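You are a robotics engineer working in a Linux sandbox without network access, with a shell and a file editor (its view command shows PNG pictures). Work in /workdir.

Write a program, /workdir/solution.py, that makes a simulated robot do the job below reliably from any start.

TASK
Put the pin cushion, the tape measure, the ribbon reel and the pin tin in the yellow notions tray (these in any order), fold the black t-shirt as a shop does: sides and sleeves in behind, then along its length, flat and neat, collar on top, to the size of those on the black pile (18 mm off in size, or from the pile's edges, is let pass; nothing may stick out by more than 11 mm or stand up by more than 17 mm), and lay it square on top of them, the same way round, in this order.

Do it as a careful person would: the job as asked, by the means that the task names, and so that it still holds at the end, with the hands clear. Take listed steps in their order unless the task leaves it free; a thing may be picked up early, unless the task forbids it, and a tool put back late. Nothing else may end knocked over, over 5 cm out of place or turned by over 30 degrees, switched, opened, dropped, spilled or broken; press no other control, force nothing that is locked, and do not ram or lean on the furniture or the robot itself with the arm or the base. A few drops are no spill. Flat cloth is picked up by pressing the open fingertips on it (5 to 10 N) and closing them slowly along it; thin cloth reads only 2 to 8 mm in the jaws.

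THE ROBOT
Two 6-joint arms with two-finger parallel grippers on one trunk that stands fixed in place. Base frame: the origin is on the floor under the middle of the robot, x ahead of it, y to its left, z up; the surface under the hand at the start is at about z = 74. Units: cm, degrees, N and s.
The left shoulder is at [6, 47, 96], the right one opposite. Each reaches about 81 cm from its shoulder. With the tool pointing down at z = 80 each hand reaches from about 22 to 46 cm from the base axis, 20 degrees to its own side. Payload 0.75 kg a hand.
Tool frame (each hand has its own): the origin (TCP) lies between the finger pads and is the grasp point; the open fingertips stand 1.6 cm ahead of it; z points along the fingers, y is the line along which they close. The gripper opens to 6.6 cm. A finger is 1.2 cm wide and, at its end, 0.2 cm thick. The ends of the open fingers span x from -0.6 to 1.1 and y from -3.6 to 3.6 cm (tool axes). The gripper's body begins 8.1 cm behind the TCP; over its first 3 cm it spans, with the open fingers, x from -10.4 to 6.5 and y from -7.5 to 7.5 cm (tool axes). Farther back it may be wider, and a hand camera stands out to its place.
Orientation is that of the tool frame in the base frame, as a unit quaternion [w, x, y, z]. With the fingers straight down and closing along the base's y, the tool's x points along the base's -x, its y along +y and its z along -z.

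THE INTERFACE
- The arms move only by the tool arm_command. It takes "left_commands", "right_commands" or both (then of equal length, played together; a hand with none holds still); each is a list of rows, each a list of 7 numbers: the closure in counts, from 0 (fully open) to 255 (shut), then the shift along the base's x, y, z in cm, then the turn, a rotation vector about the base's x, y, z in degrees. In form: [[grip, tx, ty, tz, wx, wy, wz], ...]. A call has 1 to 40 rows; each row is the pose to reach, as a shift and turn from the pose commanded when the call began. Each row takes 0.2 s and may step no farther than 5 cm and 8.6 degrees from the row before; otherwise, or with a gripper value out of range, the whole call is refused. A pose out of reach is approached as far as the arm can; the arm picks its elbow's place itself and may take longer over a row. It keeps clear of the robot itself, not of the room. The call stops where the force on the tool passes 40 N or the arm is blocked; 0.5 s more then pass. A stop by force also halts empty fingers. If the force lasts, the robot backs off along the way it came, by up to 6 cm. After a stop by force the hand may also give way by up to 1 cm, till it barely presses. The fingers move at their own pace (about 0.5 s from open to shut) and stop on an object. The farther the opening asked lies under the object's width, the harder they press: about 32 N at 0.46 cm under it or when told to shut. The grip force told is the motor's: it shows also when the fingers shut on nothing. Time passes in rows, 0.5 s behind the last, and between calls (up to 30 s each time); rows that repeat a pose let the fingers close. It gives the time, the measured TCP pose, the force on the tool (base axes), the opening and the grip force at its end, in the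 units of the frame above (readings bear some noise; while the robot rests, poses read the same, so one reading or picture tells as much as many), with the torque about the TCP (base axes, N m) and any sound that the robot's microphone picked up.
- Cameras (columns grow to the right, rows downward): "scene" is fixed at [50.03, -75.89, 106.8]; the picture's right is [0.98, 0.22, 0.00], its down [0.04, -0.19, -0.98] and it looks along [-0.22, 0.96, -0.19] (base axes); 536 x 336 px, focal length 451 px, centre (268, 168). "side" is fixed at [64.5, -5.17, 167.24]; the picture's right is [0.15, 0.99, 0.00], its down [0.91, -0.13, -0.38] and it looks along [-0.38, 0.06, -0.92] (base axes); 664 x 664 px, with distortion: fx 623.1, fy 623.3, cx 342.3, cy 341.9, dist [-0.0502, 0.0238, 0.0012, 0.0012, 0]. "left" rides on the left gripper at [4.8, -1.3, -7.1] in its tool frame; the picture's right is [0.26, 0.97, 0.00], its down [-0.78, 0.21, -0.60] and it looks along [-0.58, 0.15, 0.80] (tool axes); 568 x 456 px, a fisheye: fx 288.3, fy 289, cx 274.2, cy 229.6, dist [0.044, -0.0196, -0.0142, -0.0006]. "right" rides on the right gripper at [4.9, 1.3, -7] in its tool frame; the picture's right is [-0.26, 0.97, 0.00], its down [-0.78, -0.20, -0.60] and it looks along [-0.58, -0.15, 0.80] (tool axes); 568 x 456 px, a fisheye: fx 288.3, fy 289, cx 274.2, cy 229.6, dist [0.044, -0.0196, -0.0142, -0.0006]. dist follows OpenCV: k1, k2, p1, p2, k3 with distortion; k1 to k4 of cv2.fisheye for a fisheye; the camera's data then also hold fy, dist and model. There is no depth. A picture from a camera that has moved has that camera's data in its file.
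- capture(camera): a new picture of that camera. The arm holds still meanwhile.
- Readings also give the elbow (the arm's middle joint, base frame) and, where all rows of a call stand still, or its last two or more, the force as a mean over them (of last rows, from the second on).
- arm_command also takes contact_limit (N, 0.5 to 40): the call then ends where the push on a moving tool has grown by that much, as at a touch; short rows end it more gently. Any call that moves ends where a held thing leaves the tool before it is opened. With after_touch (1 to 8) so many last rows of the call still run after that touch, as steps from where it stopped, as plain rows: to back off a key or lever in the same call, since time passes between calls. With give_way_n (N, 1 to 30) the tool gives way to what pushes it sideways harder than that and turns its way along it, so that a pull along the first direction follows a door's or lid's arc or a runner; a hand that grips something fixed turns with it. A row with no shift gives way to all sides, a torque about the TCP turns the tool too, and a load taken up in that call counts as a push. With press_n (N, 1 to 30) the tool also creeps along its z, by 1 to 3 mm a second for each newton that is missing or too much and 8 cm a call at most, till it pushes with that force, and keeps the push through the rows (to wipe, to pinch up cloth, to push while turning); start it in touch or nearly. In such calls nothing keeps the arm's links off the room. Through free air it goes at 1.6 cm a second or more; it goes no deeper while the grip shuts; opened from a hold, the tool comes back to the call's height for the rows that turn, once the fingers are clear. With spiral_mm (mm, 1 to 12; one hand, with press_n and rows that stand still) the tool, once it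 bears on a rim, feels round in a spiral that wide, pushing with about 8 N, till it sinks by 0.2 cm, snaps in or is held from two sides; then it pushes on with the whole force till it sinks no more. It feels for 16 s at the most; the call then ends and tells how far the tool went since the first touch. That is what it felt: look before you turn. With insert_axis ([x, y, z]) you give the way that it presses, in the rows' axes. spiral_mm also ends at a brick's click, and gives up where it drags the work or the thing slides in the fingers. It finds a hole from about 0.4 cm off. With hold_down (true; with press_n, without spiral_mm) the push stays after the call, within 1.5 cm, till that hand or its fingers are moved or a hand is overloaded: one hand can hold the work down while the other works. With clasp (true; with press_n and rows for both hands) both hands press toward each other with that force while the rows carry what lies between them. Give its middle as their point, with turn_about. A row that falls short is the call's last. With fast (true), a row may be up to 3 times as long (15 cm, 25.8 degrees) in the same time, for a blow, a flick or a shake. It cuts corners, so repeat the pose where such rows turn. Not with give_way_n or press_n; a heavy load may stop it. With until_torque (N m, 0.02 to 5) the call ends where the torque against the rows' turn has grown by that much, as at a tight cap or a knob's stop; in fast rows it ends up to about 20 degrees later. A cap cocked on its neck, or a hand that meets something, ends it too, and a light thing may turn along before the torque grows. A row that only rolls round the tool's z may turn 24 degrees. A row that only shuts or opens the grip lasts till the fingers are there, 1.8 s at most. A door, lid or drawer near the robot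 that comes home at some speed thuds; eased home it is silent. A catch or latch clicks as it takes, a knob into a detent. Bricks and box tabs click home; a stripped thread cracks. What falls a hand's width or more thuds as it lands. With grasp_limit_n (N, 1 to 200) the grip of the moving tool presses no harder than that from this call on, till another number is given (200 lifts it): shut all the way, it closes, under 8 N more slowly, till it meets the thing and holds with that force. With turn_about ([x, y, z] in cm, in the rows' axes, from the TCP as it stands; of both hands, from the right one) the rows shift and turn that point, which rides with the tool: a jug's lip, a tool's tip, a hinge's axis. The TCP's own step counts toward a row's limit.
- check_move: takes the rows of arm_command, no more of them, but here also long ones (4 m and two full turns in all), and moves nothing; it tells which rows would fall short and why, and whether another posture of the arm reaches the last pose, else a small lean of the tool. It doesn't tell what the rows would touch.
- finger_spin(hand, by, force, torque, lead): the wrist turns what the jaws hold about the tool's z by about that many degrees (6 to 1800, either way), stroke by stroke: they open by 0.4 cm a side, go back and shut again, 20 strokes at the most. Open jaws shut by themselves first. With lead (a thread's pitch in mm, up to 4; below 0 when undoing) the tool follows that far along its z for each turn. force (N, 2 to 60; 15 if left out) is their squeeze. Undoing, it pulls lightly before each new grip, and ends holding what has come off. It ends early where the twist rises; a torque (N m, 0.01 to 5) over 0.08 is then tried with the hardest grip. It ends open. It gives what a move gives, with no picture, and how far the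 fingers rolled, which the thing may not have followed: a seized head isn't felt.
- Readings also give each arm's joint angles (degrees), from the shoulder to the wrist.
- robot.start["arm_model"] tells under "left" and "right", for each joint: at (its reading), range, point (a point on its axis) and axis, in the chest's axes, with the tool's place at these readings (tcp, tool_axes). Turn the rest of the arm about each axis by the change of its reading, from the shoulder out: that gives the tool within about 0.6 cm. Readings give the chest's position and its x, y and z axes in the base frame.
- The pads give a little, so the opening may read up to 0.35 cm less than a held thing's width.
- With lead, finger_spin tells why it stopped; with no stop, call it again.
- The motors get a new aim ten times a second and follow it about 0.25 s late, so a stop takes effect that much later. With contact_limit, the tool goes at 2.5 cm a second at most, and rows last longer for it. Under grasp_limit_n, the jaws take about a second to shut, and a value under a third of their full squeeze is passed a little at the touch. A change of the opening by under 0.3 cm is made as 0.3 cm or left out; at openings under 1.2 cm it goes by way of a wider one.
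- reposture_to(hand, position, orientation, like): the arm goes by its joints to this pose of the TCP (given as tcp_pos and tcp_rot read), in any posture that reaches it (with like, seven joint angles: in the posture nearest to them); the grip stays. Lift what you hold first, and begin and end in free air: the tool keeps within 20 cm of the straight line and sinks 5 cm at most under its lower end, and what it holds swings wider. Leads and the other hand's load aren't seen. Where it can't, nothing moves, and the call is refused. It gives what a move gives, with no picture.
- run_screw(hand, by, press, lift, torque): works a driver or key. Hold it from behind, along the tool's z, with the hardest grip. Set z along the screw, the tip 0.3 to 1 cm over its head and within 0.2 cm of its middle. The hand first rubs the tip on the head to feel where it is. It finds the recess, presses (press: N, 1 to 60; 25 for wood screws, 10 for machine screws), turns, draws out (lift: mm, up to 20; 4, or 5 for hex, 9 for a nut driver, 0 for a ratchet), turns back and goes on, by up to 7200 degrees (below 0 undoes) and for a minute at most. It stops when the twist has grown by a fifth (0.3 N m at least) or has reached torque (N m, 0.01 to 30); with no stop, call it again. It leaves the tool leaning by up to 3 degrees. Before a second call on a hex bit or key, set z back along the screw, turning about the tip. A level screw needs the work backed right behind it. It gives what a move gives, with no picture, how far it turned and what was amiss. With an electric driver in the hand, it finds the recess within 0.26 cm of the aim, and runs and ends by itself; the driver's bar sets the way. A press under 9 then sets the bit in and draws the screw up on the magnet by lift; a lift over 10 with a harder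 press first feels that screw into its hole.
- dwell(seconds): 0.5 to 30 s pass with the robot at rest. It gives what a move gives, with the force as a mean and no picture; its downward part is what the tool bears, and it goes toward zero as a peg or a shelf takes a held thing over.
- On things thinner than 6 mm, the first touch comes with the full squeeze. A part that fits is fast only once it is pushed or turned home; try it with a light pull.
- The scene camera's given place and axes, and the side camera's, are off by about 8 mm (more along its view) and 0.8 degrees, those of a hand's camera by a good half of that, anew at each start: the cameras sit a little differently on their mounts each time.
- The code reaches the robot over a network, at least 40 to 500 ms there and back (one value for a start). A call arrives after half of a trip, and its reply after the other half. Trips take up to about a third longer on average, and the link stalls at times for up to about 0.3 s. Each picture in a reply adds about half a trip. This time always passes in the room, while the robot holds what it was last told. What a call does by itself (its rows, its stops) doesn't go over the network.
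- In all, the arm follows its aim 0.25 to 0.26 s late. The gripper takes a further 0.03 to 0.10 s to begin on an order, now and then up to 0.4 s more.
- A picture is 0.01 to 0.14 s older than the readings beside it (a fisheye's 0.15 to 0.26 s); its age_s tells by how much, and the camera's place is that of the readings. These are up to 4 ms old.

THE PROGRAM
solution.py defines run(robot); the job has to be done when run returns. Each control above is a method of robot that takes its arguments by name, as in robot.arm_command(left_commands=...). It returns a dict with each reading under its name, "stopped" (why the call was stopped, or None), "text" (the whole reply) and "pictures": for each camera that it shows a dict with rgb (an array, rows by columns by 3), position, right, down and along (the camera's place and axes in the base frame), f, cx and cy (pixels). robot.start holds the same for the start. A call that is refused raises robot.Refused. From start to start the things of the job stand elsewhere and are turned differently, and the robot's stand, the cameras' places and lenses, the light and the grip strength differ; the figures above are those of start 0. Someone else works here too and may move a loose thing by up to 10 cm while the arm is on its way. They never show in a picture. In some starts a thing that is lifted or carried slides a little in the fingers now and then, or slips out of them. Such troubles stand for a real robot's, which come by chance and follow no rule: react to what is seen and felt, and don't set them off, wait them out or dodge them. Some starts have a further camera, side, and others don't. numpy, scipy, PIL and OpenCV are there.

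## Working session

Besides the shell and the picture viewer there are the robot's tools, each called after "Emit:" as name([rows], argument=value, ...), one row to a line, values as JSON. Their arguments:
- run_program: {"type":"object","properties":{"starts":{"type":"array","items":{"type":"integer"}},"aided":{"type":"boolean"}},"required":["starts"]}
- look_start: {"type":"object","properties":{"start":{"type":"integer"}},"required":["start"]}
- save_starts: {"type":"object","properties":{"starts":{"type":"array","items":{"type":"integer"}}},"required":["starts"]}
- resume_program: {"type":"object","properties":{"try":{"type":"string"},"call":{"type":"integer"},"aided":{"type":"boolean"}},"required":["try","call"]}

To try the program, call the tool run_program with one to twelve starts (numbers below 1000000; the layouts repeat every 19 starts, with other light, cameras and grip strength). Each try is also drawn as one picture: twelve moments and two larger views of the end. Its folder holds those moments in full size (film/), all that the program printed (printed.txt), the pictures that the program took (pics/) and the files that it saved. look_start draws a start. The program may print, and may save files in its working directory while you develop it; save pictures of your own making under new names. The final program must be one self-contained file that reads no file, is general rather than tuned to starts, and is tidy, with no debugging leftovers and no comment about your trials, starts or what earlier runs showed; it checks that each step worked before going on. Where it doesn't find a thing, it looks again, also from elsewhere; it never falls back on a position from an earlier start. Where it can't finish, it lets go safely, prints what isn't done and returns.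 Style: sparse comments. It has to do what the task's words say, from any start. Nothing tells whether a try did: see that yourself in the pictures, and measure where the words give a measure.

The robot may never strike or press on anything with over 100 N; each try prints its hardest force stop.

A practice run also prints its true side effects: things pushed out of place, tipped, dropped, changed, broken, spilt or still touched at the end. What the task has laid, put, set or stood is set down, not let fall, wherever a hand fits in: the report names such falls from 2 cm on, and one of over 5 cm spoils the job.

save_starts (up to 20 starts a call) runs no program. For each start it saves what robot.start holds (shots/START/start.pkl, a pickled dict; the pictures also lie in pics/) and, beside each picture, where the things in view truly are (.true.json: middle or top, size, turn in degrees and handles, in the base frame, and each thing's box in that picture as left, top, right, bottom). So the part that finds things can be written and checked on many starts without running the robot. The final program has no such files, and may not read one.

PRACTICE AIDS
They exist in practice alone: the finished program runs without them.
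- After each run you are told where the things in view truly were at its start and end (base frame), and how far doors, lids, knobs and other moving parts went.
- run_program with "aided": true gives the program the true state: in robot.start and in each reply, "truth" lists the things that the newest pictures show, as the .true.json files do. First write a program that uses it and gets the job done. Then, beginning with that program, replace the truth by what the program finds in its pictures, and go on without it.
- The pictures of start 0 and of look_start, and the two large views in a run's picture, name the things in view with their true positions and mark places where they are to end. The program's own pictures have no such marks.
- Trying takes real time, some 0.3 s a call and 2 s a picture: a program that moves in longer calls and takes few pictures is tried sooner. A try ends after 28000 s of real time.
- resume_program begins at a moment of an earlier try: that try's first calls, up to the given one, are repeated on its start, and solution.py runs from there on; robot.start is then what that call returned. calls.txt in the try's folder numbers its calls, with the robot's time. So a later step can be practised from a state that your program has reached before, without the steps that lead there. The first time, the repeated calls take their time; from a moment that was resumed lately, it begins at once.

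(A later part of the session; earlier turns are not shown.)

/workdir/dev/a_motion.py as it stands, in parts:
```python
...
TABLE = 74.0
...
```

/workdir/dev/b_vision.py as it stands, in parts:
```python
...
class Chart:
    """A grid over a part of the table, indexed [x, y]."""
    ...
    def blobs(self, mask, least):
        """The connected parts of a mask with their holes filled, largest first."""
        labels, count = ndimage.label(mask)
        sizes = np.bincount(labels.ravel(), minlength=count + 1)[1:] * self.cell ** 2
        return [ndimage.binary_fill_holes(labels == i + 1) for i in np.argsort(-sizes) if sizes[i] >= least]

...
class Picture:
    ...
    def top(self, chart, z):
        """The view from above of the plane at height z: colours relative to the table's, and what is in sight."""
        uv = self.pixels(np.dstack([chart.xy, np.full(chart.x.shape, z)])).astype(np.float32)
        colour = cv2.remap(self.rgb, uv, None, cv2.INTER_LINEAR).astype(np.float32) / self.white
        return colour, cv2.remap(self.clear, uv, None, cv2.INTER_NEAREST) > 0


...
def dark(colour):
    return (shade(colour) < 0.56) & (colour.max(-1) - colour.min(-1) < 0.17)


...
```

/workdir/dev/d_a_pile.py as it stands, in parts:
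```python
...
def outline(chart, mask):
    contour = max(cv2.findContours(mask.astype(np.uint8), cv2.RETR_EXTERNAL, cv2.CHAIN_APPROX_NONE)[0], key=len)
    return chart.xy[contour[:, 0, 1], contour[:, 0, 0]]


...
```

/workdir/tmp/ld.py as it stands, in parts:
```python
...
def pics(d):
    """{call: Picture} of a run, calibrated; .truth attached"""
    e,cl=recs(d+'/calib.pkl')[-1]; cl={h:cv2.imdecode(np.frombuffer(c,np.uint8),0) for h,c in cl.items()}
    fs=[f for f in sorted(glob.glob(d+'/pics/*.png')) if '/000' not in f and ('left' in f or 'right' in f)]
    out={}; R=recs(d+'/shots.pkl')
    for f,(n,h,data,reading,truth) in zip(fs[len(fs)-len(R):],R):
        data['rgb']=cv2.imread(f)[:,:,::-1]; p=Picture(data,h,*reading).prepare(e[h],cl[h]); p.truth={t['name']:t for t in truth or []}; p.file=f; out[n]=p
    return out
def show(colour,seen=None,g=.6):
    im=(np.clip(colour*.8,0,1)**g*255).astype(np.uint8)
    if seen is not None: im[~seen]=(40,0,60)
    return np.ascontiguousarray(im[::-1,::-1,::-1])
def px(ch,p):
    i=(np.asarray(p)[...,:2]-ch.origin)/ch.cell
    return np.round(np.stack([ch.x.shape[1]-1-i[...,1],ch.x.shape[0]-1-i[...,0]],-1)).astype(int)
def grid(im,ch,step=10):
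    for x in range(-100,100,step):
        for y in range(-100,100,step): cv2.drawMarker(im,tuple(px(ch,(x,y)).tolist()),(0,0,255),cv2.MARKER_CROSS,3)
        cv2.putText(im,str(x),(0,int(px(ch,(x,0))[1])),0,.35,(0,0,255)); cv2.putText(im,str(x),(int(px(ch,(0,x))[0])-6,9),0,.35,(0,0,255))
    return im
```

```bash
cd /workdir; for f in lib10 exp4 exp7 exp11 exp12 exp21 exp22; do echo "#### $f"; cat dev/$f.py; done; cat tmp/ld.py tmp/s.py tmp/v.py tmp/z.py tmp/lg.sh
```

```text
#### lib10


def peg(arms, pegs, depth=1.6, margin=0.8, press=0.2, keep=0.5, tilt=0):
    """pegs: {hand: (edge xy, inward heading)}"""
    down, shut = {}, {}
    opening = depth + margin
    for h, (edge, inward) in pegs.items():
        rot = level_tool(h, edge, inward + 90, TABLE, tilt)
        closing = unit(rot.apply([0, 1.0, 0])[:2]); closing *= np.sign(closing @ along(inward))
        xy = edge + (depth - margin) / 2 * closing
        z0 = TABLE + 0.9 * np.hypot(*rot.apply([0, 0, 1.0])[:2])
        down[h] = [(at(xy, z0 + 6), rot, counts(opening)), (at(xy, z0 + 2), rot, None), (at(xy, z0 + 0.6), rot, None), (at(xy, z0 - press), rot, None)]
        shut[h] = [(at(xy + keep * s * opening / 2 * closing, z0 - press - 0.03 * s), None, counts(opening * (1 - s))) for s in (0.25, 0.5, 0.75, 1)]
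    arms.move(down)
    arms.move(shut, rest=1)



def body(c, lo=25, hi=43):
    ch = c.chart
    xs = np.arange(max(lo, c.near + 1.5), hi, 0.6)
    out = {}
    for s in (1, -1):
        ys = [s * (s * ch.y[0][c.mask[int((x - ch.origin[0]) / ch.cell)]]).max() + 0.15 * s for x in xs]
        out[s] = np.polyfit(xs, ys, 1)
    return out


def border(c, x, s):
    ch = c.chart
    ys = ch.y[0][c.mask[int((x - ch.origin[0]) / ch.cell)]]
    return np.array([x, ys.max() + 0.15 if s > 0 else ys.min() - 0.15])


def flip(arms, hand, line, goal=None, end_z=1.2, lean=0, n=8, extra=0.8):
    """waypoints that carry the held edge over the line y = line(x)"""
    p, rot = arms.aim[hand]
    yaw = heading(-rot.apply([1.0, 0, 0]) + rot.apply([0, 0, 1.0]))
    axis = np.degrees(np.arctan(line[0]))
    q = turned(p[:2] - [0, line[1]], -axis)
    s, r = np.sign(q[1]), abs(q[1])
    end = r - extra if goal is None else goal
    turn = wrap(2 * (axis - yaw), 180)
    out = []
    for a in np.linspace(0, 1, n + 1)[1:]:
        z = TABLE + 0.55 * r * (1 - abs(2 * a - 1) ** 1.6) + end_z * min(1, 4 * a)
        xy = turned([q[0], s * (r - a * (r + end))], axis) + [0, line[1]]
        out.append((at(xy, z), tool(yaw + a * turn, lean * a, axis + 90 * s), None))
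    return out


#### exp4


def run(robot):
    S = begin(robot, Cloth)
    c, arms = S["cloth"], S["arms"]
    hand = c.take_from_heap()
    for k in range(2):
        xy, yaw, held = c.trail(hand)
        log("tip", xy, yaw, held)
        side_shot(arms)
        hand = other(hand)
        c.pinch({hand: (xy, yaw)})
        if k == 0:
            arms.go(other(hand), grip=OPEN)
    d, hgt = norm(held[:2] - xy), held[2] - TABLE
    span = np.hypot(d, hgt) + 1.0
    log("span", d, hgt, span)
    def both(x, z, tilt):
        return {h: ((x, s * span / 2, z), tool(-50 * s, tilt), None) for h, s in SIDE.items()}
    x0 = c.near + 6
    ws = [{h: (at(arms.aim[h][0], 100), None, None) for h in HANDS}, both(46, 116, 40), both(x0 + 32, 112, 45), both(x0, 76, 15)]
    arms.move({h: [w[h] for w in ws] for h in HANDS})
    c.let_go(HANDS)
    c.survey()
    side_shot(arms)
#### exp7


def truth_frame():
    t = _TRUTH["black t-shirt"]
    k, neck = np.array(t["own_corners"])[:, :2], np.array(t["neck"])[:2]
    hem = k[:2].mean(0)
    return neck, heading(neck - hem), norm(neck - hem), {"left": max(k[2:], key=lambda p: p[1]), "right": min(k[2:], key=lambda p: p[1])}


def run(robot):
    S = restore(robot)
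    c, arms = S["cloth"], S["arms"]
    c.survey()
    g = {h: c.corner(unit([1, s])) for h, s in SIDE.items()}
    c.pinch({h: (g[h][0] + [0.3, 0], -75 * s) for h, s in SIDE.items()}, opening=4.5)
    span = norm(g["left"][0] - g["right"][0]) + 0.5
    def both(x, z, tilt, toward=22):
        return {h: ((x, s * span / 2, z), tool(-90 * s, tilt, -toward * s), None) for h, s in SIDE.items()}
    def go(ws, **k):
        arms.move({h: [w[h] for w in ws] for h in HANDS}, **k)
    go([{h: (at(arms.aim[h][0], 84), None, None) for h in HANDS}, both(50, 123, 60)])
    go([both(73, 122, 82), both(71.5, 114, 74), both(52, 96, 45), both(33, 77.5, 10), both(27, 75.5, 0)], step=4.6, turn=8)
    c.let_go(HANDS)
    c.survey()
    side_shot(arms)
    top, yaw, L, sleeves = truth_frame()
    log("frame", top, yaw, L)
    def place(down, y):
        return top + turned([-down, y], yaw)
    for h, s in SIDE.items():
        o = other(h)
        sl = turned(sleeves[h] - top, -yaw) + [-0.8, -1.3 * s]
        hem = np.array([-min(L - 1.3, top[0] - 30.5), 16 * s])
        c.pinch({h: (place(-sl[0], sl[1]), 0), o: (place(-hem[0], hem[1]), 45 * s)}, opening=4.5)
        paths = {h: [], o: []}
        for a in np.linspace(0, 1, 9)[1:]:
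            for hand, p, y0, y1 in ((h, sl, 0, 0), (o, hem, 45 * s, -45 * s)):
                r = abs(p[1]) - 10.4
                y = s * (10.4 + r * np.cos(a * np.pi))
                z = TABLE + 0.65 * r * np.sin(a * np.pi) + 1.3 * min(1, 4 * a) + (1.5 * a if hand == h else 0)
                paths[hand].append((at(place(-p[0], y), z), tool(y0 + a * (y1 - y0)), None))
        arms.move(paths)
        side_shot(arms, "scene")
        c.let_go(HANDS)
        c.survey()
        side_shot(arms)
    g = {h: (place(min(L - 1.3, top[0] - 30.5), 8.5 * s), -90 * s) for h, s in SIDE.items()}
    c.pinch(g, opening=4.5, tilt=25)
    r = min(L - 1.3, top[0] - 30.5) - 23.7
    paths = {h: [] for h in HANDS}
    for a in np.linspace(0, 1, 11)[1:]:
        for h, s in SIDE.items():
            z = TABLE + 0.75 * r * np.sin(a * np.pi) + 1.3 * min(1, 4 * a) + 1.5 * a
            paths[h].append((at(place(23.7 + r * np.cos(a * np.pi), 8.5 * s), z), tool(-90 * s, 25, -90 * s), None))
    arms.move(paths)
    side_shot(arms, "scene")
    c.let_go(HANDS)
    c.survey()
    side_shot(arms)
    side_shot(arms, "scene")
#### exp11

def run(robot):
    S = restore(robot)
    c, arms, eyes = S["cloth"], S["arms"], S["eyes"]
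    c.survey()
    b = body(c); mid = (b[1] + b[-1]) / 2
    for h, s in SIDE.items():
        xy, inward = c.corner(unit([0.25, s]))
        peg(arms, {h: (xy - 1.6 * along(inward), inward)}, 2.0)
        arms.move({h: flip(arms, h, mid + [0, 10.0 * s], end_z=1.5)}, step=3)
        c.let_go([h], 2.5, 5)
        arms.move({h: [((50, 25 * s, 90), tool(-20 * s), OPEN)]})
    c.survey()
    side_shot(arms)
    x0 = 56
    def spot(x, s): return np.array([x, np.polyval(mid, x) + 8.5 * s])
    paths = {}
    for h, s in SIDE.items():
        rot = tool(-45 * s, 35)
        paths[h] = [(at(spot(x0, s), 80), rot, counts(2)), (at(spot(x0, s), 76), None, None), (at(spot(x0, s), 74.7), None, None)]
    arms.move(paths)
    arms.move({h: [(at(spot(x0 + 10, s), 74.7), None, None)] for h, s in SIDE.items()}, step=1.5)
    side_shot(arms, "scene")
    arms.move({h: [(at(spot(x0 + 10, s), 80), None, None)] for h, s in SIDE.items()})
    c.survey()
    side_shot(arms)
#### exp12


def carry(arms, hand, goal, rise, end_z, yaw1, lean=0, toward=0, n=8):
    p, rot = arms.aim[hand]
    yaw = heading(-rot.apply([1.0, 0, 0]) + rot.apply([0, 0, 1.0]))
    turn = wrap(yaw1 - yaw, 180)
    return [(at(p[:2] + a * (goal - p[:2]), TABLE + rise * (1 - abs(2 * a - 1) ** 1.6) + end_z * min(1, 4 * a)), tool(yaw + a * turn, lean * a, toward), None) for a in np.linspace(0, 1, n + 1)[1:]]


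def run(robot):
    S = restore(robot)
    c, arms, eyes = S["cloth"], S["arms"], S["eyes"]
    c.survey()
    b = body(c, 58, 72); mid = (b[1] + b[-1]) / 2
    log(b)
    mid = np.polyfit([35, 65], [(border(c, 35, 1)[1] + border(c, 35, -1)[1]) / 2, np.polyval(mid, 65)], 1)
    hem = c.chart.x[c.mask & (np.abs(c.chart.y - np.polyval(mid, 30)) < 4)].min()
    log(mid, hem)
    for h, s in SIDE.items():
        xy, inward = c.corner(unit([-0.3, s]))
        log("corner", xy, inward)
        peg(arms, {h: (xy - 1.6 * along(inward), inward)}, 1.8)
        goal = np.array([hem + 0.7, np.polyval(mid, hem) + s * 4.2])
        arms.move({h: carry(arms, h, goal, 3.5, 1.0, -inward + 90, 15, 90 * s)}, step=2)
        c.let_go([h], 2.5, 5)
        arms.move({h: [((36, 25 * s, 90), tool(-20 * s), OPEN)]})
    c.survey()
    side_shot(arms)
    side_shot(arms, "scene")
    g = {}
    for h, s in SIDE.items():
        y = border(c, hem + 3, s)[1] - 2.0 * s
        g[h] = (np.array([c.chart.x[c.mask & (np.abs(c.chart.y - y) < 0.7)].min(), y]), 0)
    log(g)
    peg(arms, g, 2.0, tilt=24)
    pull = arms.aim["left"][0][0] - 26
    arms.move({h: [(arms.aim[h][0] + [-pull, 0, 1.0], None, None)] for h in HANDS}, step=2)
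    paths = {h: carry(arms, h, arms.aim[h][0][:2] + 43 * unit([1, mid[0]]), 14, 2.2, 90, 0, 0, 12) for h in HANDS}
    paths = {h: [(p, tool(-90 * SIDE[h], 24), g) for p, r, g in path] for h, path in paths.items()}
    arms.move(paths)
    side_shot(arms, "scene")
    c.let_go(HANDS, 2.5, 5)
    c.survey()
    side_shot(arms)
    side_shot(arms, "scene")
#### exp21


def scoop(c, yaw=0.0):
    frame, length, width = c.bundle(yaw)
    lefts = {h: s * (width / 2 - 2.6) for h, s in SIDE.items()}
    c.pegs({h: (frame.place(c.end_of(frame, lefts[h], -1), lefts[h]), frame.yaw, swing(frame.yaw, 25) * inward(h, frame.yaw))
            for h in HANDS}, 2.4, 0.9)
    return frame, length, lefts


def lay(c, goal, way, top=0.0):
    frame, length, lefts = scoop(c)
    hang, end = 24.0, way * (length / 2 - 1.4)
    c.carry(lefts, [(frame, -length / 2 + 1.5 + 0.6 * z, z) for z in (4, 12, 20)] + [(frame, 2, top + hang + 3),
                    (goal, end - way * (hang + 4), top + hang + 2)], rest=2)
    side_shot(c.arms, "scene")
    c.carry(lefts, [(goal, end - way * 6, top + 4), (goal, end - way * 3, top + 2.4), (goal, end, top + 1.8)], step=2.2)
    c.lay_down(HANDS, goal.yaw + 90 - 90 * way)


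def twist(c, by, spot):
    arms, h = c.arms, "left"
    frame, length, width = c.bundle()
    side_shot(arms)
    arms.go("right", (30, -36, 104), tool(0))
    mid, r = frame.origin, radial(h, frame.origin)
    by = by / 0.92
    arms.move({h: [(at(mid, 84), tool(r - by / 2), OPEN), (at(mid, 77), None, None), (at(mid, 74.8), None, None)]})
    arms.move({h: [(at((mid + spot) / 2, 74.8), tool(r), None), (at(spot, 74.8), tool(r + by / 2), None), (at(spot, 84), None, None)]}, turn=7)


def run(robot):
    S = restore(robot, cloth=Folder)
    c, arms, eyes = S["cloth"], S["arms"], S["eyes"]
    lay(c, Frame((47, 10), 0), 1)
    twist(c, 180, np.array([47, 14.]))
    eyes.look({h: c.lookout(h) for h in HANDS})
    side_shot(arms)
    lay(c, Frame((46, -8), 0), -1)
    c.bundle()
    side_shot(arms)
    side_shot(arms, "scene")
#### exp22

PZ, PT = 0.25, 8

def run(robot):
    arms = _STATE["arms"] = Arms(robot)
    eyes = _STATE["eyes"] = Eyes(arms)
    pictures = eyes.calibrate()
    near, left_end = table_edges(pictures)
    c = _STATE["cloth"] = Folder(arms, eyes, pictures, near)
    pile = _STATE["pile"] = c.pile
    log("table", near, left_end, "pile", pile.pose, "heap", c.heap)
    arms.go("left", (30, 45, 108), tool(0))
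    c.pinch({"right": (c.heap, 0)}, z=TABLE + 1)
    arms.move({"right": [(at(c.heap, 112), None, None), ((40, 22, 112), tool(60, 60), None), ((40, 22, 90), None, None)]})
    arms.go("right", grip=OPEN)
    arms.go("right", (34, -10, 112), tool(20))
    pile.find()
    log("THERE", pile.slide(np.array([max(near + 17, 46), -16, -128.]), np.array([4, 3, 16])))
    log("BACK", pile.slide(pile.home, np.array([1.5, 1.5, 6])))
import sys,glob,pickle,time,os
exec(open('solution.py').read())
log=print; _keep=lambda *a:0
sys.path.insert(0,'dev')
from cam import tile,gam
def recs(f):
    out=[]
    with open(f,'rb') as fh:
        while True:
            try: out.append(pickle.load(fh))
            except EOFError: return out
def pics(d):
    """{call: Picture} of a run, calibrated; .truth attached"""
    e,cl=recs(d+'/calib.pkl')[-1]; cl={h:cv2.imdecode(np.frombuffer(c,np.uint8),0) for h,c in cl.items()}
    fs=[f for f in sorted(glob.glob(d+'/pics/*.png')) if '/000' not in f and ('left' in f or 'right' in f)]
    out={}; R=recs(d+'/shots.pkl')
    for f,(n,h,data,reading,truth) in zip(fs[len(fs)-len(R):],R):
        data['rgb']=cv2.imread(f)[:,:,::-1]; p=Picture(data,h,*reading).prepare(e[h],cl[h]); p.truth={t['name']:t for t in truth or []}; p.file=f; out[n]=p
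    return out
def show(colour,seen=None,g=.6):
    im=(np.clip(colour*.8,0,1)**g*255).astype(np.uint8)
    if seen is not None: im[~seen]=(40,0,60)
    return np.ascontiguousarray(im[::-1,::-1,::-1])
def px(ch,p):
    i=(np.asarray(p)[...,:2]-ch.origin)/ch.cell
    return np.round(np.stack([ch.x.shape[1]-1-i[...,1],ch.x.shape[0]-1-i[...,0]],-1)).astype(int)
def grid(im,ch,step=10):
    for x in range(-100,100,step):
        for y in range(-100,100,step): cv2.drawMarker(im,tuple(px(ch,(x,y)).tolist()),(0,0,255),cv2.MARKER_CROSS,3)
        cv2.putText(im,str(x),(0,int(px(ch,(x,0))[1])),0,.35,(0,0,255)); cv2.putText(im,str(x),(int(px(ch,(0,x))[0])-6,9),0,.35,(0,0,255))
    return im
"""s.py run... : side-camera orthos centred on the shirt, plus scene crops"""
exec(open('tmp/ld.py').read())
import cam,re
ims=[]
box=[float(v) for v in sys.argv[2:6]] or [25,70,-26,30]
fs=[f for f in sorted(glob.glob('runs/'+sys.argv[1]+'/pics/*.png')) if '/000' not in f and ('side' in f or 'scene' in f)]
for f in fs[-int(sys.argv[6]) if len(sys.argv)>6 else 0:]:
    if 'side' in f: im=cam.ortho(cam.load(f),74,*box,(box[1]-box[0])/340)
    else: im=cv2.imread(f)[20:270,60:400]
    ims.append(gam(cv2.resize(im,(424,340),interpolation=cv2.INTER_CUBIC),.5))
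cv2.imwrite('tmp/a.png',tile(ims,3))
exec(open('tmp/ld.py').read())
import cam
rows=[]
n=int(sys.argv[1])
for d in sys.argv[2:]:
    fs=[f for f in sorted(glob.glob('runs/'+d+'/pics/*.png')) if '/000' not in f and ('side' in f or 'scene' in f)][-n:]
    for f in fs:
        if 'side' in f: rows.append(gam(cam.ortho(cam.load(f),74,15,85,-45,45,.2),.6))
        else: rows.append(gam(cv2.resize(cv2.imread(f)[:,50:482],(450,350)),.6))
cv2.imwrite('tmp/a.png',tile(rows,(n if n<=4 else 3 if n in (5,6,9) else 4) if n>1 else 3))
"""zoomed views: z.py N run [x0 x1 y0 y1]"""
exec(open('tmp/ld.py').read())
import cam
n=int(sys.argv[1]); box=[float(v) for v in sys.argv[3:7]] or [22,80,-22,26]
fs=[f for f in sorted(glob.glob('runs/'+sys.argv[2]+'/pics/*.png')) if '/000' not in f and ('side' in f or 'scene' in f)][-n:]
ims=[]
for f in fs:
    if 'side' in f: im=cam.ortho(cam.load(f),74,*box,(box[1]-box[0])/480)
    else:
        im=cv2.imread(f)[100:260,60:380]; im=cv2.resize(im,None,fx=1.6,fy=1.6,interpolation=cv2.INTER_CUBIC)
    ims.append(gam(im,.5))
H=max(i.shape[0] for i in ims)
side=[i for i,f in zip(ims,fs) if 'side' in f]; sc=[i for i,f in zip(ims,fs) if 'scene' in f]
sc=[np.vstack([sc[k][:240],sc[k+1][:240] if k+1<len(sc) else 0*sc[k][:240]]) for k in range(0,len(sc),2)]
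cv2.imwrite('tmp/a.png',np.hstack([cv2.resize(i,(i.shape[1],480)) for i in side+sc]))
#!/bin/bash
grep -v 'pic [lr]' runs/$1/log.txt | grep -v 'w 6\.[0-9]' | sed -e "s/'own_corners'/c/; s/'lies_open'/open/; s/{'grasp_limit_n': 200}//; s/, /,/g; s/^\[ *[0-9]*\] //" | cut -c1-${2:-170}
tail -1 runs/$1/log.txt | cut -c1-7; grep -A8 Traceback runs/$1/printed.txt | tail -5
```

```bash
cd /workdir; ls runs | tr '\n' ' '; for s in 1 4 12; do echo == $s; sed -n '/NOTIONS DONE/,$p' runs/009_start$s/log.txt | grep -v 'w 6\.[0-9]' | sed -e "s/'own_corners'/c/; s/'lies_open'/open/; s/{'grasp_limit_n': 200}//; s/, /,/g" | cut -c1-200 | grep -v 'pic [lr]'; done
```

```text
003_start9 004_start0 005_start0 005_start10 005_start2 006_start1003 006_start1004 006_start101 006_start123456 006_start13 006_start15 006_start16 006_start2 006_start21 006_start6 006_start9 006_start999998 007_start0 007_start12 007_start3 007_start8 008_start1 008_start12 008_start15 008_start4 009_start1 009_start12 009_start4 010_start12 011_start12 012_start12 013_start12 014_start12 015_start12 016_start12 017_start12 018_start12 019_start12 020_start12 021_start12 022_start12 023_start12 024_start12 025_start12 026_start12 027_start12 028_start12 029_start12 030_start0 030_start13 030_start16 030_start5 030_start8 030_start9 031_start0 031_start16 031_start5 031_start9 == 1
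[ 192] NOTIONS DONE
[ 214] #83 t=147.0 r 22 to [43.0,-2.1,73.3] tilt 0 err [-0.1,0.0,0.6] F [-2,-1,3] w 0.29  stopped in row 22 (right hand): the force on the tool passed its limit at 40 N (the readings are from after th
[ 214] TEXT ['stops so far: 1,the hardest at 40 N','stopped in row 22 (right hand): the force on the tool passed its limit at 40 N (the readings are from after the stop); the commanded pose is now the
[ 291] #84 t=155.0 r 35 to [32.0,-36.0,90.0] tilt 15 err [0.0,-0.2,-0.6] F [0,1,1] w 0.29   
[ 296] tip [34.52,2.2] -85.63 [32.03,-36.18,89.42]
[ 301] #86 pic side {c: [[37.5,-22.8,74.1],[35.5,3.8,74.2],[45.8,-3.2,74.1],[31.5,-36.4,88.3]],'neck': [33.8,-22.8,74.2],open: 0.31,'top_z': 92.5}
[ 324] #87 t=159.8 l 14 to [34.5,2.2,73.3] tilt 0 err [-0.9,-0.4,0.9] F [-4,4,11] w 5.32  stopped in row 14 (left hand): the force on the tool passed its limit at 40 N (the readings are from after the
[ 324] TEXT ['stops so far: 2,the hardest at 40 N','stopped in row 14 (left hand): the force on the tool passed its limit at 40 N (the readings are from after the stop); the commanded pose is now the 
[ 378] #89 t=169.2 l 35 to [32.0,36.0,90.0] tilt 15 err [0.3,-0.1,-0.5] F [0,0,0] w 0.29   
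[ 382] tip [37.76,-12.62] 98.66 [32.32,35.93,89.5]
[ 388] #91 pic side {c: [[40.6,19.6,74.2],[32.6,36.2,89.0],[36.1,15.3,74.1],[38.4,-12.8,75.4]],'neck': [48.3,-0.1,74.8],open: 0.36,'top_z': 90.9}
[ 412] #92 t=174.4 r 15 to [37.8,-12.6,73.3] tilt 0 err [-0.1,0.0,0.7] F [-7,-3,10] w 4.98  stopped in row 15 (right hand): the force on the tool passed its limit at 40 N (the readings are from after 
[ 412] TEXT ['stops so far: 3,the hardest at 40 N','stopped in row 15 (right hand): the force on the tool passed its limit at 40 N (the readings are from after the stop); the commanded pose is now the
[ 412] span 48.85 15.5 52.25
[ 456] #93 t=181.9 l 32 to [29.0,26.1,76.0] tilt 10 err [0.4,-0.0,-0.3] F [0,0,2] w 0.29   
[ 456] #93 t=181.9 r 32 to [29.0,-26.1,76.0] tilt 10 err [0.4,-0.4,-0.3] F [1,1,2] w 0.17   
[ 465] #94 t=183.5 l 3 to [29.0,26.1,83.0] tilt 10 err [0.5,-0.2,-0.0] F [0,1,-2] w 3.97   
[ 465] #94 t=183.5 r 3 to [29.0,-26.1,83.0] tilt 10 err [0.4,-0.2,-0.2] F [0,-1,-2] w 3.97   
[ 474] #98 pic side {c: [[53.2,4.0,75.4],[30.5,26.7,74.2],[60.5,11.7,74.1],[31.6,-26.3,74.6]],'neck': [50.2,-12.8,74.1],open: 0.57,'top_z': 78.4}
== 4
[ 175] NOTIONS DONE
[ 184] #85 t=121.8 r 14 to [43.1,-24.0,73.3] tilt 0 err [0.0,-0.2,0.7] F [0,-1,0] w 4.9  stopped in row 14 (right hand): the force on the tool passed its limit at 40 N (the readings are from after the
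[ 184] TEXT ['stops so far: 1,the hardest at 40 N','stopped in row 14 (right hand): the force on the tool passed its limit at 40 N (the readings are from after the stop); the commanded pose is now the
[ 276] #86 t=129.8 r 37 to [38.2,-36.0,90.0] tilt 14 err [-0.1,0.0,-0.4] F [1,0,1] w 0.3   
[ 279] tip [44.56,-1.89] -111.8 [38.17,-35.97,89.56]
[ 281] #88 pic side {c: [[46.9,-17.9,78.2],[42.8,-4.1,74.2],[43.5,-1.1,74.6],[38.0,-35.0,88.8]],'neck': [48.1,-24.0,76.9],open: 0.26,'top_z': 92.4}
[ 312] #89 t=134.5 l 18 to [44.6,-1.9,73.8] tilt 32 err [0.7,-0.2,0.8] F [-3,3,6] w 0.21  stopped in row 18 (left hand): the force on the tool passed its limit at 40 N (the readings are from after the
[ 312] TEXT ['stops so far: 2,the hardest at 40 N','stopped in row 18 (left hand): the force on the tool passed its limit at 40 N (the readings are from after the stop); the commanded pose is now the 
[ 367] #91 t=143.3 l 35 to [38.2,36.0,90.0] tilt 14 err [-0.2,0.1,-0.4] F [1,0,1] w 0.16   
[ 369] tip [48.7,-4.64] 113.88 [38.07,36.09,89.65]
[ 371] #93 pic side {c: [[45.8,5.2,74.1],[45.4,10.1,74.2],[37.8,35.6,90.2],[42.3,-0.6,74.7]],'neck': [42.6,12.1,78.2],open: 0.27,'top_z': 90.9}
[ 394] #94 t=147.9 r 18 to [48.7,-4.6,73.6] tilt 20 err [0.2,0.2,0.7] F [-3,-2,1] w 0.74  stopped in row 18 (right hand): the force on the tool passed its limit at 40 N (the readings are from after th
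[ 394] TEXT ['stops so far: 3,the hardest at 40 N','stopped in row 18 (right hand): the force on the tool passed its limit at 40 N (the readings are from after the stop); the commanded pose is now the
[ 394] span 42.09 15.65 45.9
[ 446] #95 t=155.5 l 35 to [35.2,23.0,76.0] tilt 14 err [0.1,0.1,0.2] F [-1,0,1] w 0.16   
[ 446] #95 t=155.5 r 35 to [35.2,-23.0,76.0] tilt 14 err [-0.0,-0.0,-0.4] F [1,1,1] w 0.16   
[ 456] #96 t=157.0 l 4 to [35.2,23.0,83.0] tilt 14 err [0.1,0.1,0.4] F [0,0,-2] w 3.98   
[ 456] #96 t=157.0 r 4 to [35.2,-23.0,83.0] tilt 14 err [-0.2,-0.1,-0.3] F [0,0,-2] w 3.96   
[ 464] #100 pic side {c: [[41.5,-25.4,74.2],[54.8,-6.4,74.6],[36.3,22.7,74.8],[50.1,-24.4,74.6]],'neck': [53.2,2.8,74.4],open: 0.46,'top_z': 78.1}
== 12
[ 172] NOTIONS DONE
[ 180] TEXT ['stops so far: 1,the hardest at 40 N','stopped in row 15 (right hand): the force on the tool passed its limit at 40 N (the readings are from after the stop); the commanded pose is now the
[ 266] #79 t=130.6 r 38 to [32.8,-36.0,90.0] tilt 14 err [-0.3,0.0,-0.7] F [1,0,1] w 0.21   
[ 269] tip [38.96,-0.94] -115.45 [32.49,-35.99,89.32]
[ 273] #81 pic side {c: [[41.1,-14.9,76.8],[38.5,-3.5,74.2],[38.9,0.1,74.3],[31.7,-36.0,82.3]],'neck': [44.9,-20.1,76.8],open: 0.27,'top_z': 91.3}
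[ 331] #82 t=140.2 l 18 to [39.0,-0.9,73.3] tilt 0 err [0.3,-0.8,0.9] F [-1,1,15] w 0.48   
[ 388] #84 t=149.4 l 36 to [32.8,36.0,90.0] tilt 14 err [0.1,-0.1,-0.6] F [0,0,1] w 0.43   
[ 391] tip [38.97,-7.22] 82.02 [32.83,35.94,89.43]
[ 394] #86 pic side {c: [[41.2,-2.4,74.2],[42.8,6.6,76.4],[32.1,36.2,89.1],[40.2,-6.8,74.1]],'neck': [28.6,17.8,74.2],open: 0.35,'top_z': 91.5}
[ 415] #87 t=153.3 r 13 to [39.0,-7.2,73.3] tilt 0 err [-0.5,0.2,0.8] F [-2,-1,1] w 4.38  stopped in row 13 (right hand): the force on the tool passed its limit at 40 N (the readings are from after th
[ 415] TEXT ['stops so far: 2,the hardest at 40 N','stopped in row 13 (right hand): the force on the tool passed its limit at 40 N (the readings are from after the stop); the commanded pose is now the
[ 415] span 43.59 15.43 47.24
[ 474] #88 t=160.2 l 30 to [29.8,23.6,76.0] tilt 10 err [0.2,0.0,-0.5] F [-1,0,0] w 0.43   
[ 474] #88 t=160.2 r 30 to [29.8,-23.6,76.0] tilt 10 err [0.1,-0.1,-0.4] F [0,0,1] w 0.24   
[ 485] #89 t=161.6 l 3 to [29.8,23.6,83.0] tilt 10 err [0.2,-0.2,-0.2] F [0,-1,-2] w 4.03   
[ 485] #89 t=161.6 r 3 to [29.8,-23.6,83.0] tilt 10 err [0.1,-0.0,-0.2] F [-1,-1,-1] w 4.05   
[ 494] #93 pic side {c: [[61.5,-20.7,74.2],[63.1,13.6,74.9],[30.0,24.2,74.8],[32.0,-24.3,75.1]],'neck': [30.0,0.3,74.2],open: 0.68,'top_z': 78.0}
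```

```bash
cd /workdir; python tmp/v.py 3 009_start1 009_start4 009_start12
```

```text
(no output)
```

View /workdir/tmp/a.png

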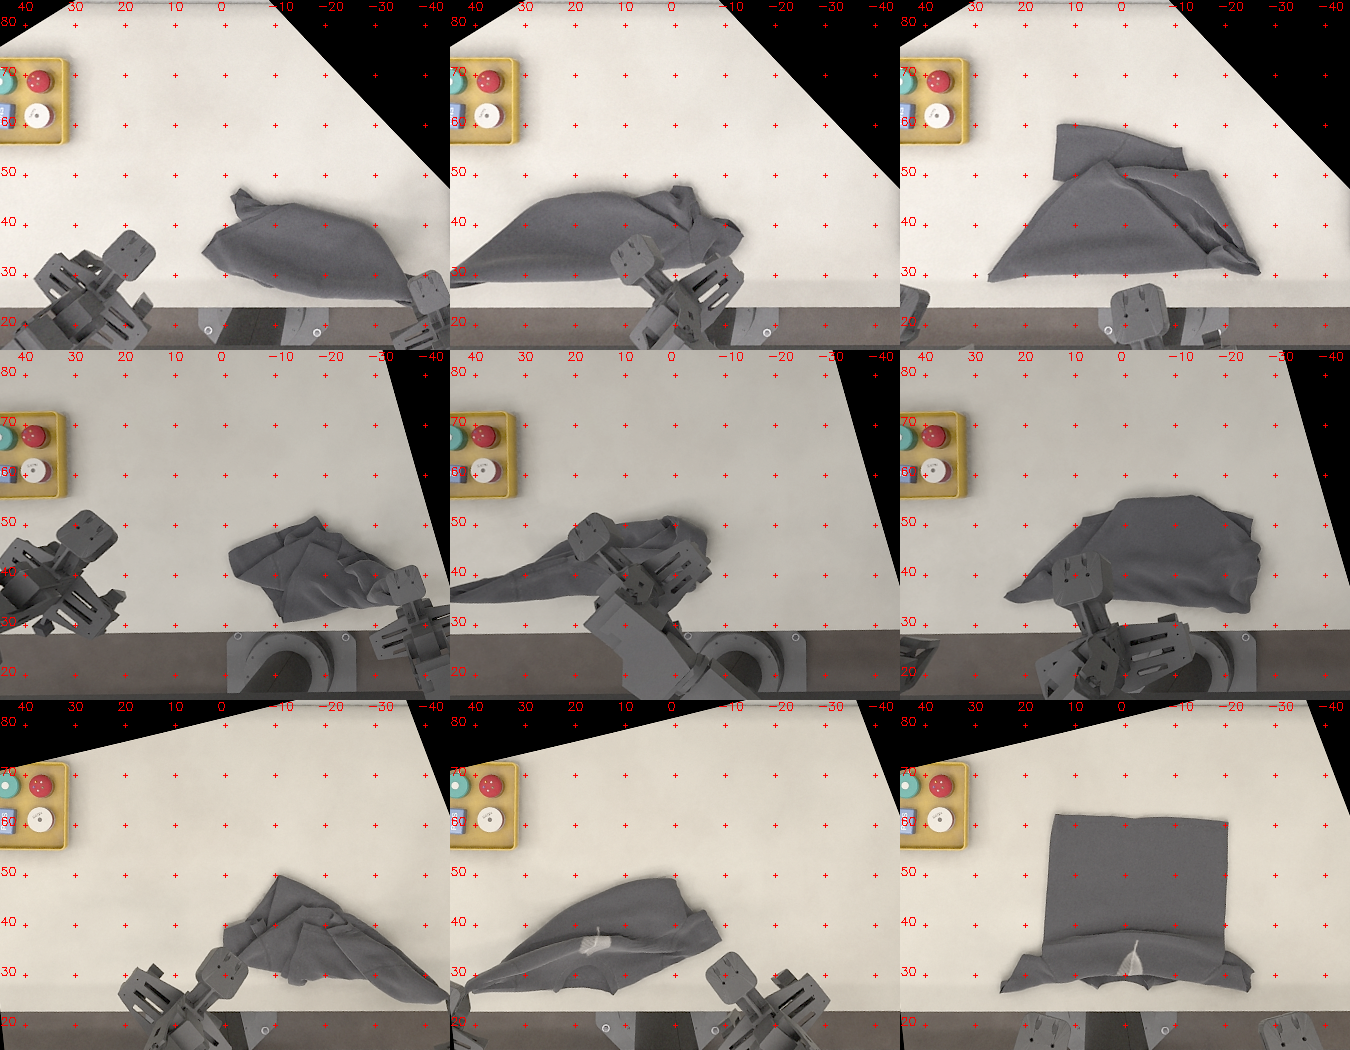

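```bash
cd /workdir; cat dev/exp8.py dev/exp9.py | head -70; grep -v 'pic [lr]' runs/013_start12/log.txt | cut -c1-170 | head -20; cat > tmp/tpl.py <<'E'
exec(open('tmp/ld.py').read())
P=pics('runs/017_start12'); ks=sorted(P)[:2]; print(sorted(P))
ch=Chart(23.8,80,-35,35,0.15)
bl=np.zeros(ch.x.shape,bool); br=bl.copy()
for k in ks:
    c,s=P[k].top(ch,TABLE+.3); bl|=s&dark(c); br|=s&~dark(c)
m=ch.blobs(bl&~br,100)[0]
e=outline(ch,m)
ap=cv2.approxPolyDP(e.astype(np.float32),0.35,True)[:,0]
print(np.round(ap,1).tolist()); print(P[ks[0]].truth['black t-shirt'])
im=grid(show(*P[ks[0]].top(ch,TABLE+.3)),ch)
cv2.polylines(im,[px(ch,ap)],True,(0,255,0)); cv2.imwrite('tmp/a.png',cv2.resize(im,None,fx=1.6,fy=1.6))
E
python tmp/tpl.py
```

```text
def run(robot):
    import re
    S = restore(robot)
    c, arms = S["cloth"], S["arms"]
    arms.move({"left": [((40, 50, 110), tool(0), OPEN)], "right": [((36, -10, 100), tool(30), OPEN)]})
    h = "right"
    p0, r0 = arms.sent[h]
    tcp0 = p0 - r0.apply([0, 0, TIP])
    def probe(y, z, rot):
        rows = []
        for x in np.arange(36, 5, -1.0):
            rows.append(np.r_[0, np.array([x, y, z]) - rot.apply([0, 0, TIP]) - tcp0, (rot * r0.inv()).as_rotvec(degrees=True)].tolist())
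        t = robot.check_move(right_commands=rows)["text"]
        m = re.findall(r"rows? (\d+)[^(]*\(row \d+: ([^;]*)", t)
        return t
    for y, z, yaw, tilt, toward in [(16, 74, 45, 30, 45), (16, 74, 70, 25, 70), (16, 74, -45, 25, 70), (5, 75, -45, 0, 0), (5, 75, 0, 0, 0), (-9, 74, 90, 0, 0), (-9, 74, 0, 0, 0), (-9, 74, 180, 0, 0), (-16, 74, 90, 20, 180),
                                    (-16, 90, 0, 0, 0), (-16, 100, 0, 0, 0), (-16, 85, 0, 45, 0), (-45, 80, 0, 0, 0), (-45, 80, 90, 0, 0), (-65, 80, 90, 0, 0)]:
        t = probe(y, z, tool(yaw, tilt, toward))
        log(y, z, yaw, tilt, toward, [l[:260] for l in t.split("\n") if not l.startswith(("left_", "right_", "chest", "time_s", "left j", "right j"))])


def peg(arms, pegs, depth=2.2, margin=0.8, press=0.25, keep=1.0):
    """pegs: {hand: (edge xy, inward heading)}"""
    down, shut = {}, {}
    opening = depth + margin
    for h, (edge, inward) in pegs.items():
        rot = level_tool(h, edge, inward + 90)
        closing = unit(rot.apply([0, 1.0, 0])[:2]); closing *= np.sign(closing @ along(inward))
        xy = edge + (depth - margin) / 2 * closing
        z0 = TABLE + 0.9 * np.hypot(*rot.apply([0, 0, 1.0])[:2])
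        down[h] = [(at(xy, z0 + 6), rot, counts(opening)), (at(xy, z0 + 2), rot, None), (at(xy, z0 + 0.6), rot, None), (at(xy, z0 - press), rot, None)]
        shut[h] = [(at(xy + keep * s * opening / 2 * closing, z0 - press - 0.03 * s), None, counts(opening * (1 - s))) for s in (0.25, 0.5, 0.75, 1)]
    arms.move(down)
    arms.move(shut, rest=1)


def run(robot):
    S = restore(robot)
    c, arms, eyes = S["cloth"], S["arms"], S["eyes"]
    c.survey()
    ch = c.chart
    def border(x, s):
        row = c.mask[int((x - ch.origin[0]) / ch.cell)]
        ys = ch.y[0][row]
        return np.array([x, ys.max() + 0.15 if s > 0 else ys.min() - 0.15])
    for depth, x in ((1.4, 36), (2.2, 42), (3.4, 33)):
        g = {"right": (border(x, -1), 92), "left": (border(x, 1), -88)}
        log("depth", depth, g)
        peg(arms, {"right": g["right"]}, depth, keep=1)
        peg(arms, {"left": g["left"]}, depth, keep=0)
        for h in HANDS: eyes.shot(h)
        arms.move({h: [(arms.aim[h][0] + [0, -1.5 * s, 3], None, None)] for h, s in SIDE.items()}, rest=2)
        for h in HANDS: eyes.shot(h)
        arms.move({h: [(arms.aim[h][0] + [0, 2 * s, -2.2], None, None), (None, None, counts(3)), (arms.aim[h][0] + [0, 2 * s, 3], None, None)] for h, s in SIDE.items()}, rest=2)
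        for h in HANDS: eyes.shot(h)
        c.survey()
    side_shot(arms)
[   3] #94 t=166.4 l 3 to [33.0, 14.0, 112.0] tilt 0 err [0.4, -0.2, -0.2] F [-3, 3, -3] w 6.57   
[   3] #94 t=166.4 r 3 to [33.0, -14.0, 112.0] tilt 0 err [0.4, -0.3, -0.5] F [-3, -2, -1] w 6.59   
[  18] #97 t=170.8 l 16 to [62.2, 13.0, 74.3] tilt 39 err [0.5, -0.0, 0.5] F [-4, 3, 5] w 4.47   
[  18] #97 t=170.8 r 16 to [61.0, -18.5, 74.0] tilt 18 err [0.3, -0.3, 0.6] F [-5, -2, 10] w 4.42   
[  82] #98 t=178.3 l 6 to [62.2, 13.0, 74.3] tilt 39 err [0.6, -0.4, 0.6] F [-3, 0, 5] w 0.28 {'grasp_limit_n': 200}  
[  82] #98 t=178.3 r 6 to [61.0, -18.5, 74.0] tilt 18 err [0.5, 0.1, 0.6] F [-2, -1, 10] w 0.32 {'grasp_limit_n': 200}  
[ 109] #99 t=182.0 l 15 to [48.0, 16.0, 125.0] tilt 59 err [0.1, -0.1, -0.1] F [1, 0, -1] w 0.27   
[ 109] #99 t=182.0 r 15 to [48.0, -16.0, 125.0] tilt 59 err [0.0, -0.3, -0.2] F [1, 0, -2] w 0.29   
[ 146] #100 t=187.5 l 24 to [23.0, 16.0, 75.5] tilt 0 err [0.2, -0.2, -0.6] F [0, -1, 2] w 0.27   
[ 146] #100 t=187.5 r 24 to [23.0, -16.0, 75.5] tilt 0 err [0.2, -0.2, -0.4] F [0, 0, 0] w 0.29   
[ 148] #101 pic scene {'own_corners': [[23.0, -16.8, 74.9], [23.4, 16.3, 75.6], [59.6, 19.7, 75.9], [57.5, -22.4, 75.5]], 'neck': [66.8, 2.9, 74.2], 'lies_open': 0.9, 'to
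[ 158] #102 t=189.2 l 3 to [23.0, 16.0, 82.5] tilt 0 err [0.2, -0.2, -0.6] F [0, 0, -2] w 3.98   
[ 158] #102 t=189.2 r 3 to [23.0, -16.0, 82.5] tilt 0 err [0.0, -0.3, 0.0] F [0, 0, -1] w 3.99   
[ 167] #103 t=192.5 l 13 to [33.0, 14.0, 112.0] tilt 0 err [0.2, -0.0, -0.2] F [-2, 3, -3] w 6.57   
[ 167] #103 t=192.5 r 13 to [33.0, -14.0, 112.0] tilt 0 err [0.1, -0.3, -0.2] F [-2, -3, -3] w 6.38   
[ 173] #106 pic side {'own_corners': [[21.6, -16.5, 71.1], [22.0, 17.1, 70.2], [59.6, 19.7, 75.9], [57.5, -22.4, 75.5]], 'neck': [66.7, 2.9, 74.2], 'lies_open': 0.89, 'to
[ 173] frame [66.7, 2.9] 3.31 44.98
[ 181] #107 t=197.1 l 15 to [58.9, 18.4, 73.8] tilt 5 err [0.3, 0.1, 2.2] F [1, 0, 1] w 4.68   
[ 181] #107 t=197.1 r 15 to [24.9, 16.5, 74.2] tilt 29 err [0.1, -0.2, 3.9] F [-1, -5, 4] w 4.42   
[ 181] TEXT ["right hand out of reach, approached as far as the arm can: row 13 (row 13: the arm would meet the robot's body; short by 1.8 cm and 0.0 degrees)", 'stops so
[108, 109, 115, 116, 124, 125, 133, 134]
[[23.799999237060547, -27.5], [23.799999237060547, -17.399999618530273], [24.200000762939453, -16.600000381469727], [48.599998474121094, -15.5], [49.0, -19.200000762939453], [55.20000076293945, -22.600000381469727], [58.400001525878906, -23.0], [59.5, -22.0], [61.0, -18.799999237060547], [60.400001525878906, -17.399999618530273], [61.900001525878906, -15.600000381469727], [63.599998474121094, -12.199999809265137], [66.69999694824219, -2.799999952316284], [67.80000305175781, -1.0], [66.5999984741211, 1.0], [66.19999694824219, 3.0], [66.4000015258789, 6.699999809265137], [67.30000305175781, 9.100000381469727], [66.19999694824219, 10.199999809265137], [64.19999694824219, 15.600000381469727], [59.599998474121094, 22.899999618530273], [59.0, 25.0], [52.29999923706055, 22.600000381469727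], [47.0, 19.600000381469727], [23.799999237060547, 18.700000762939453]]
{'name': 'black t-shirt', 'centre': [45.0, 1.5, 74.1], 'corners': [[22.1, 17.9, 71.0], [21.6, -16.5, 71.1], [57.6, -23.4, 74.9], [58.9, 24.3, 75.3]], 'top_z': 76.4, 'own_corners': [[21.6, -16.5, 71.1], [22.0, 17.1, 70.2], [59.6, 19.7, 75.9], [57.5, -22.4, 75.5]], 'lies_open': 0.89, 'neck': [66.7, 2.9, 74.2]}
```

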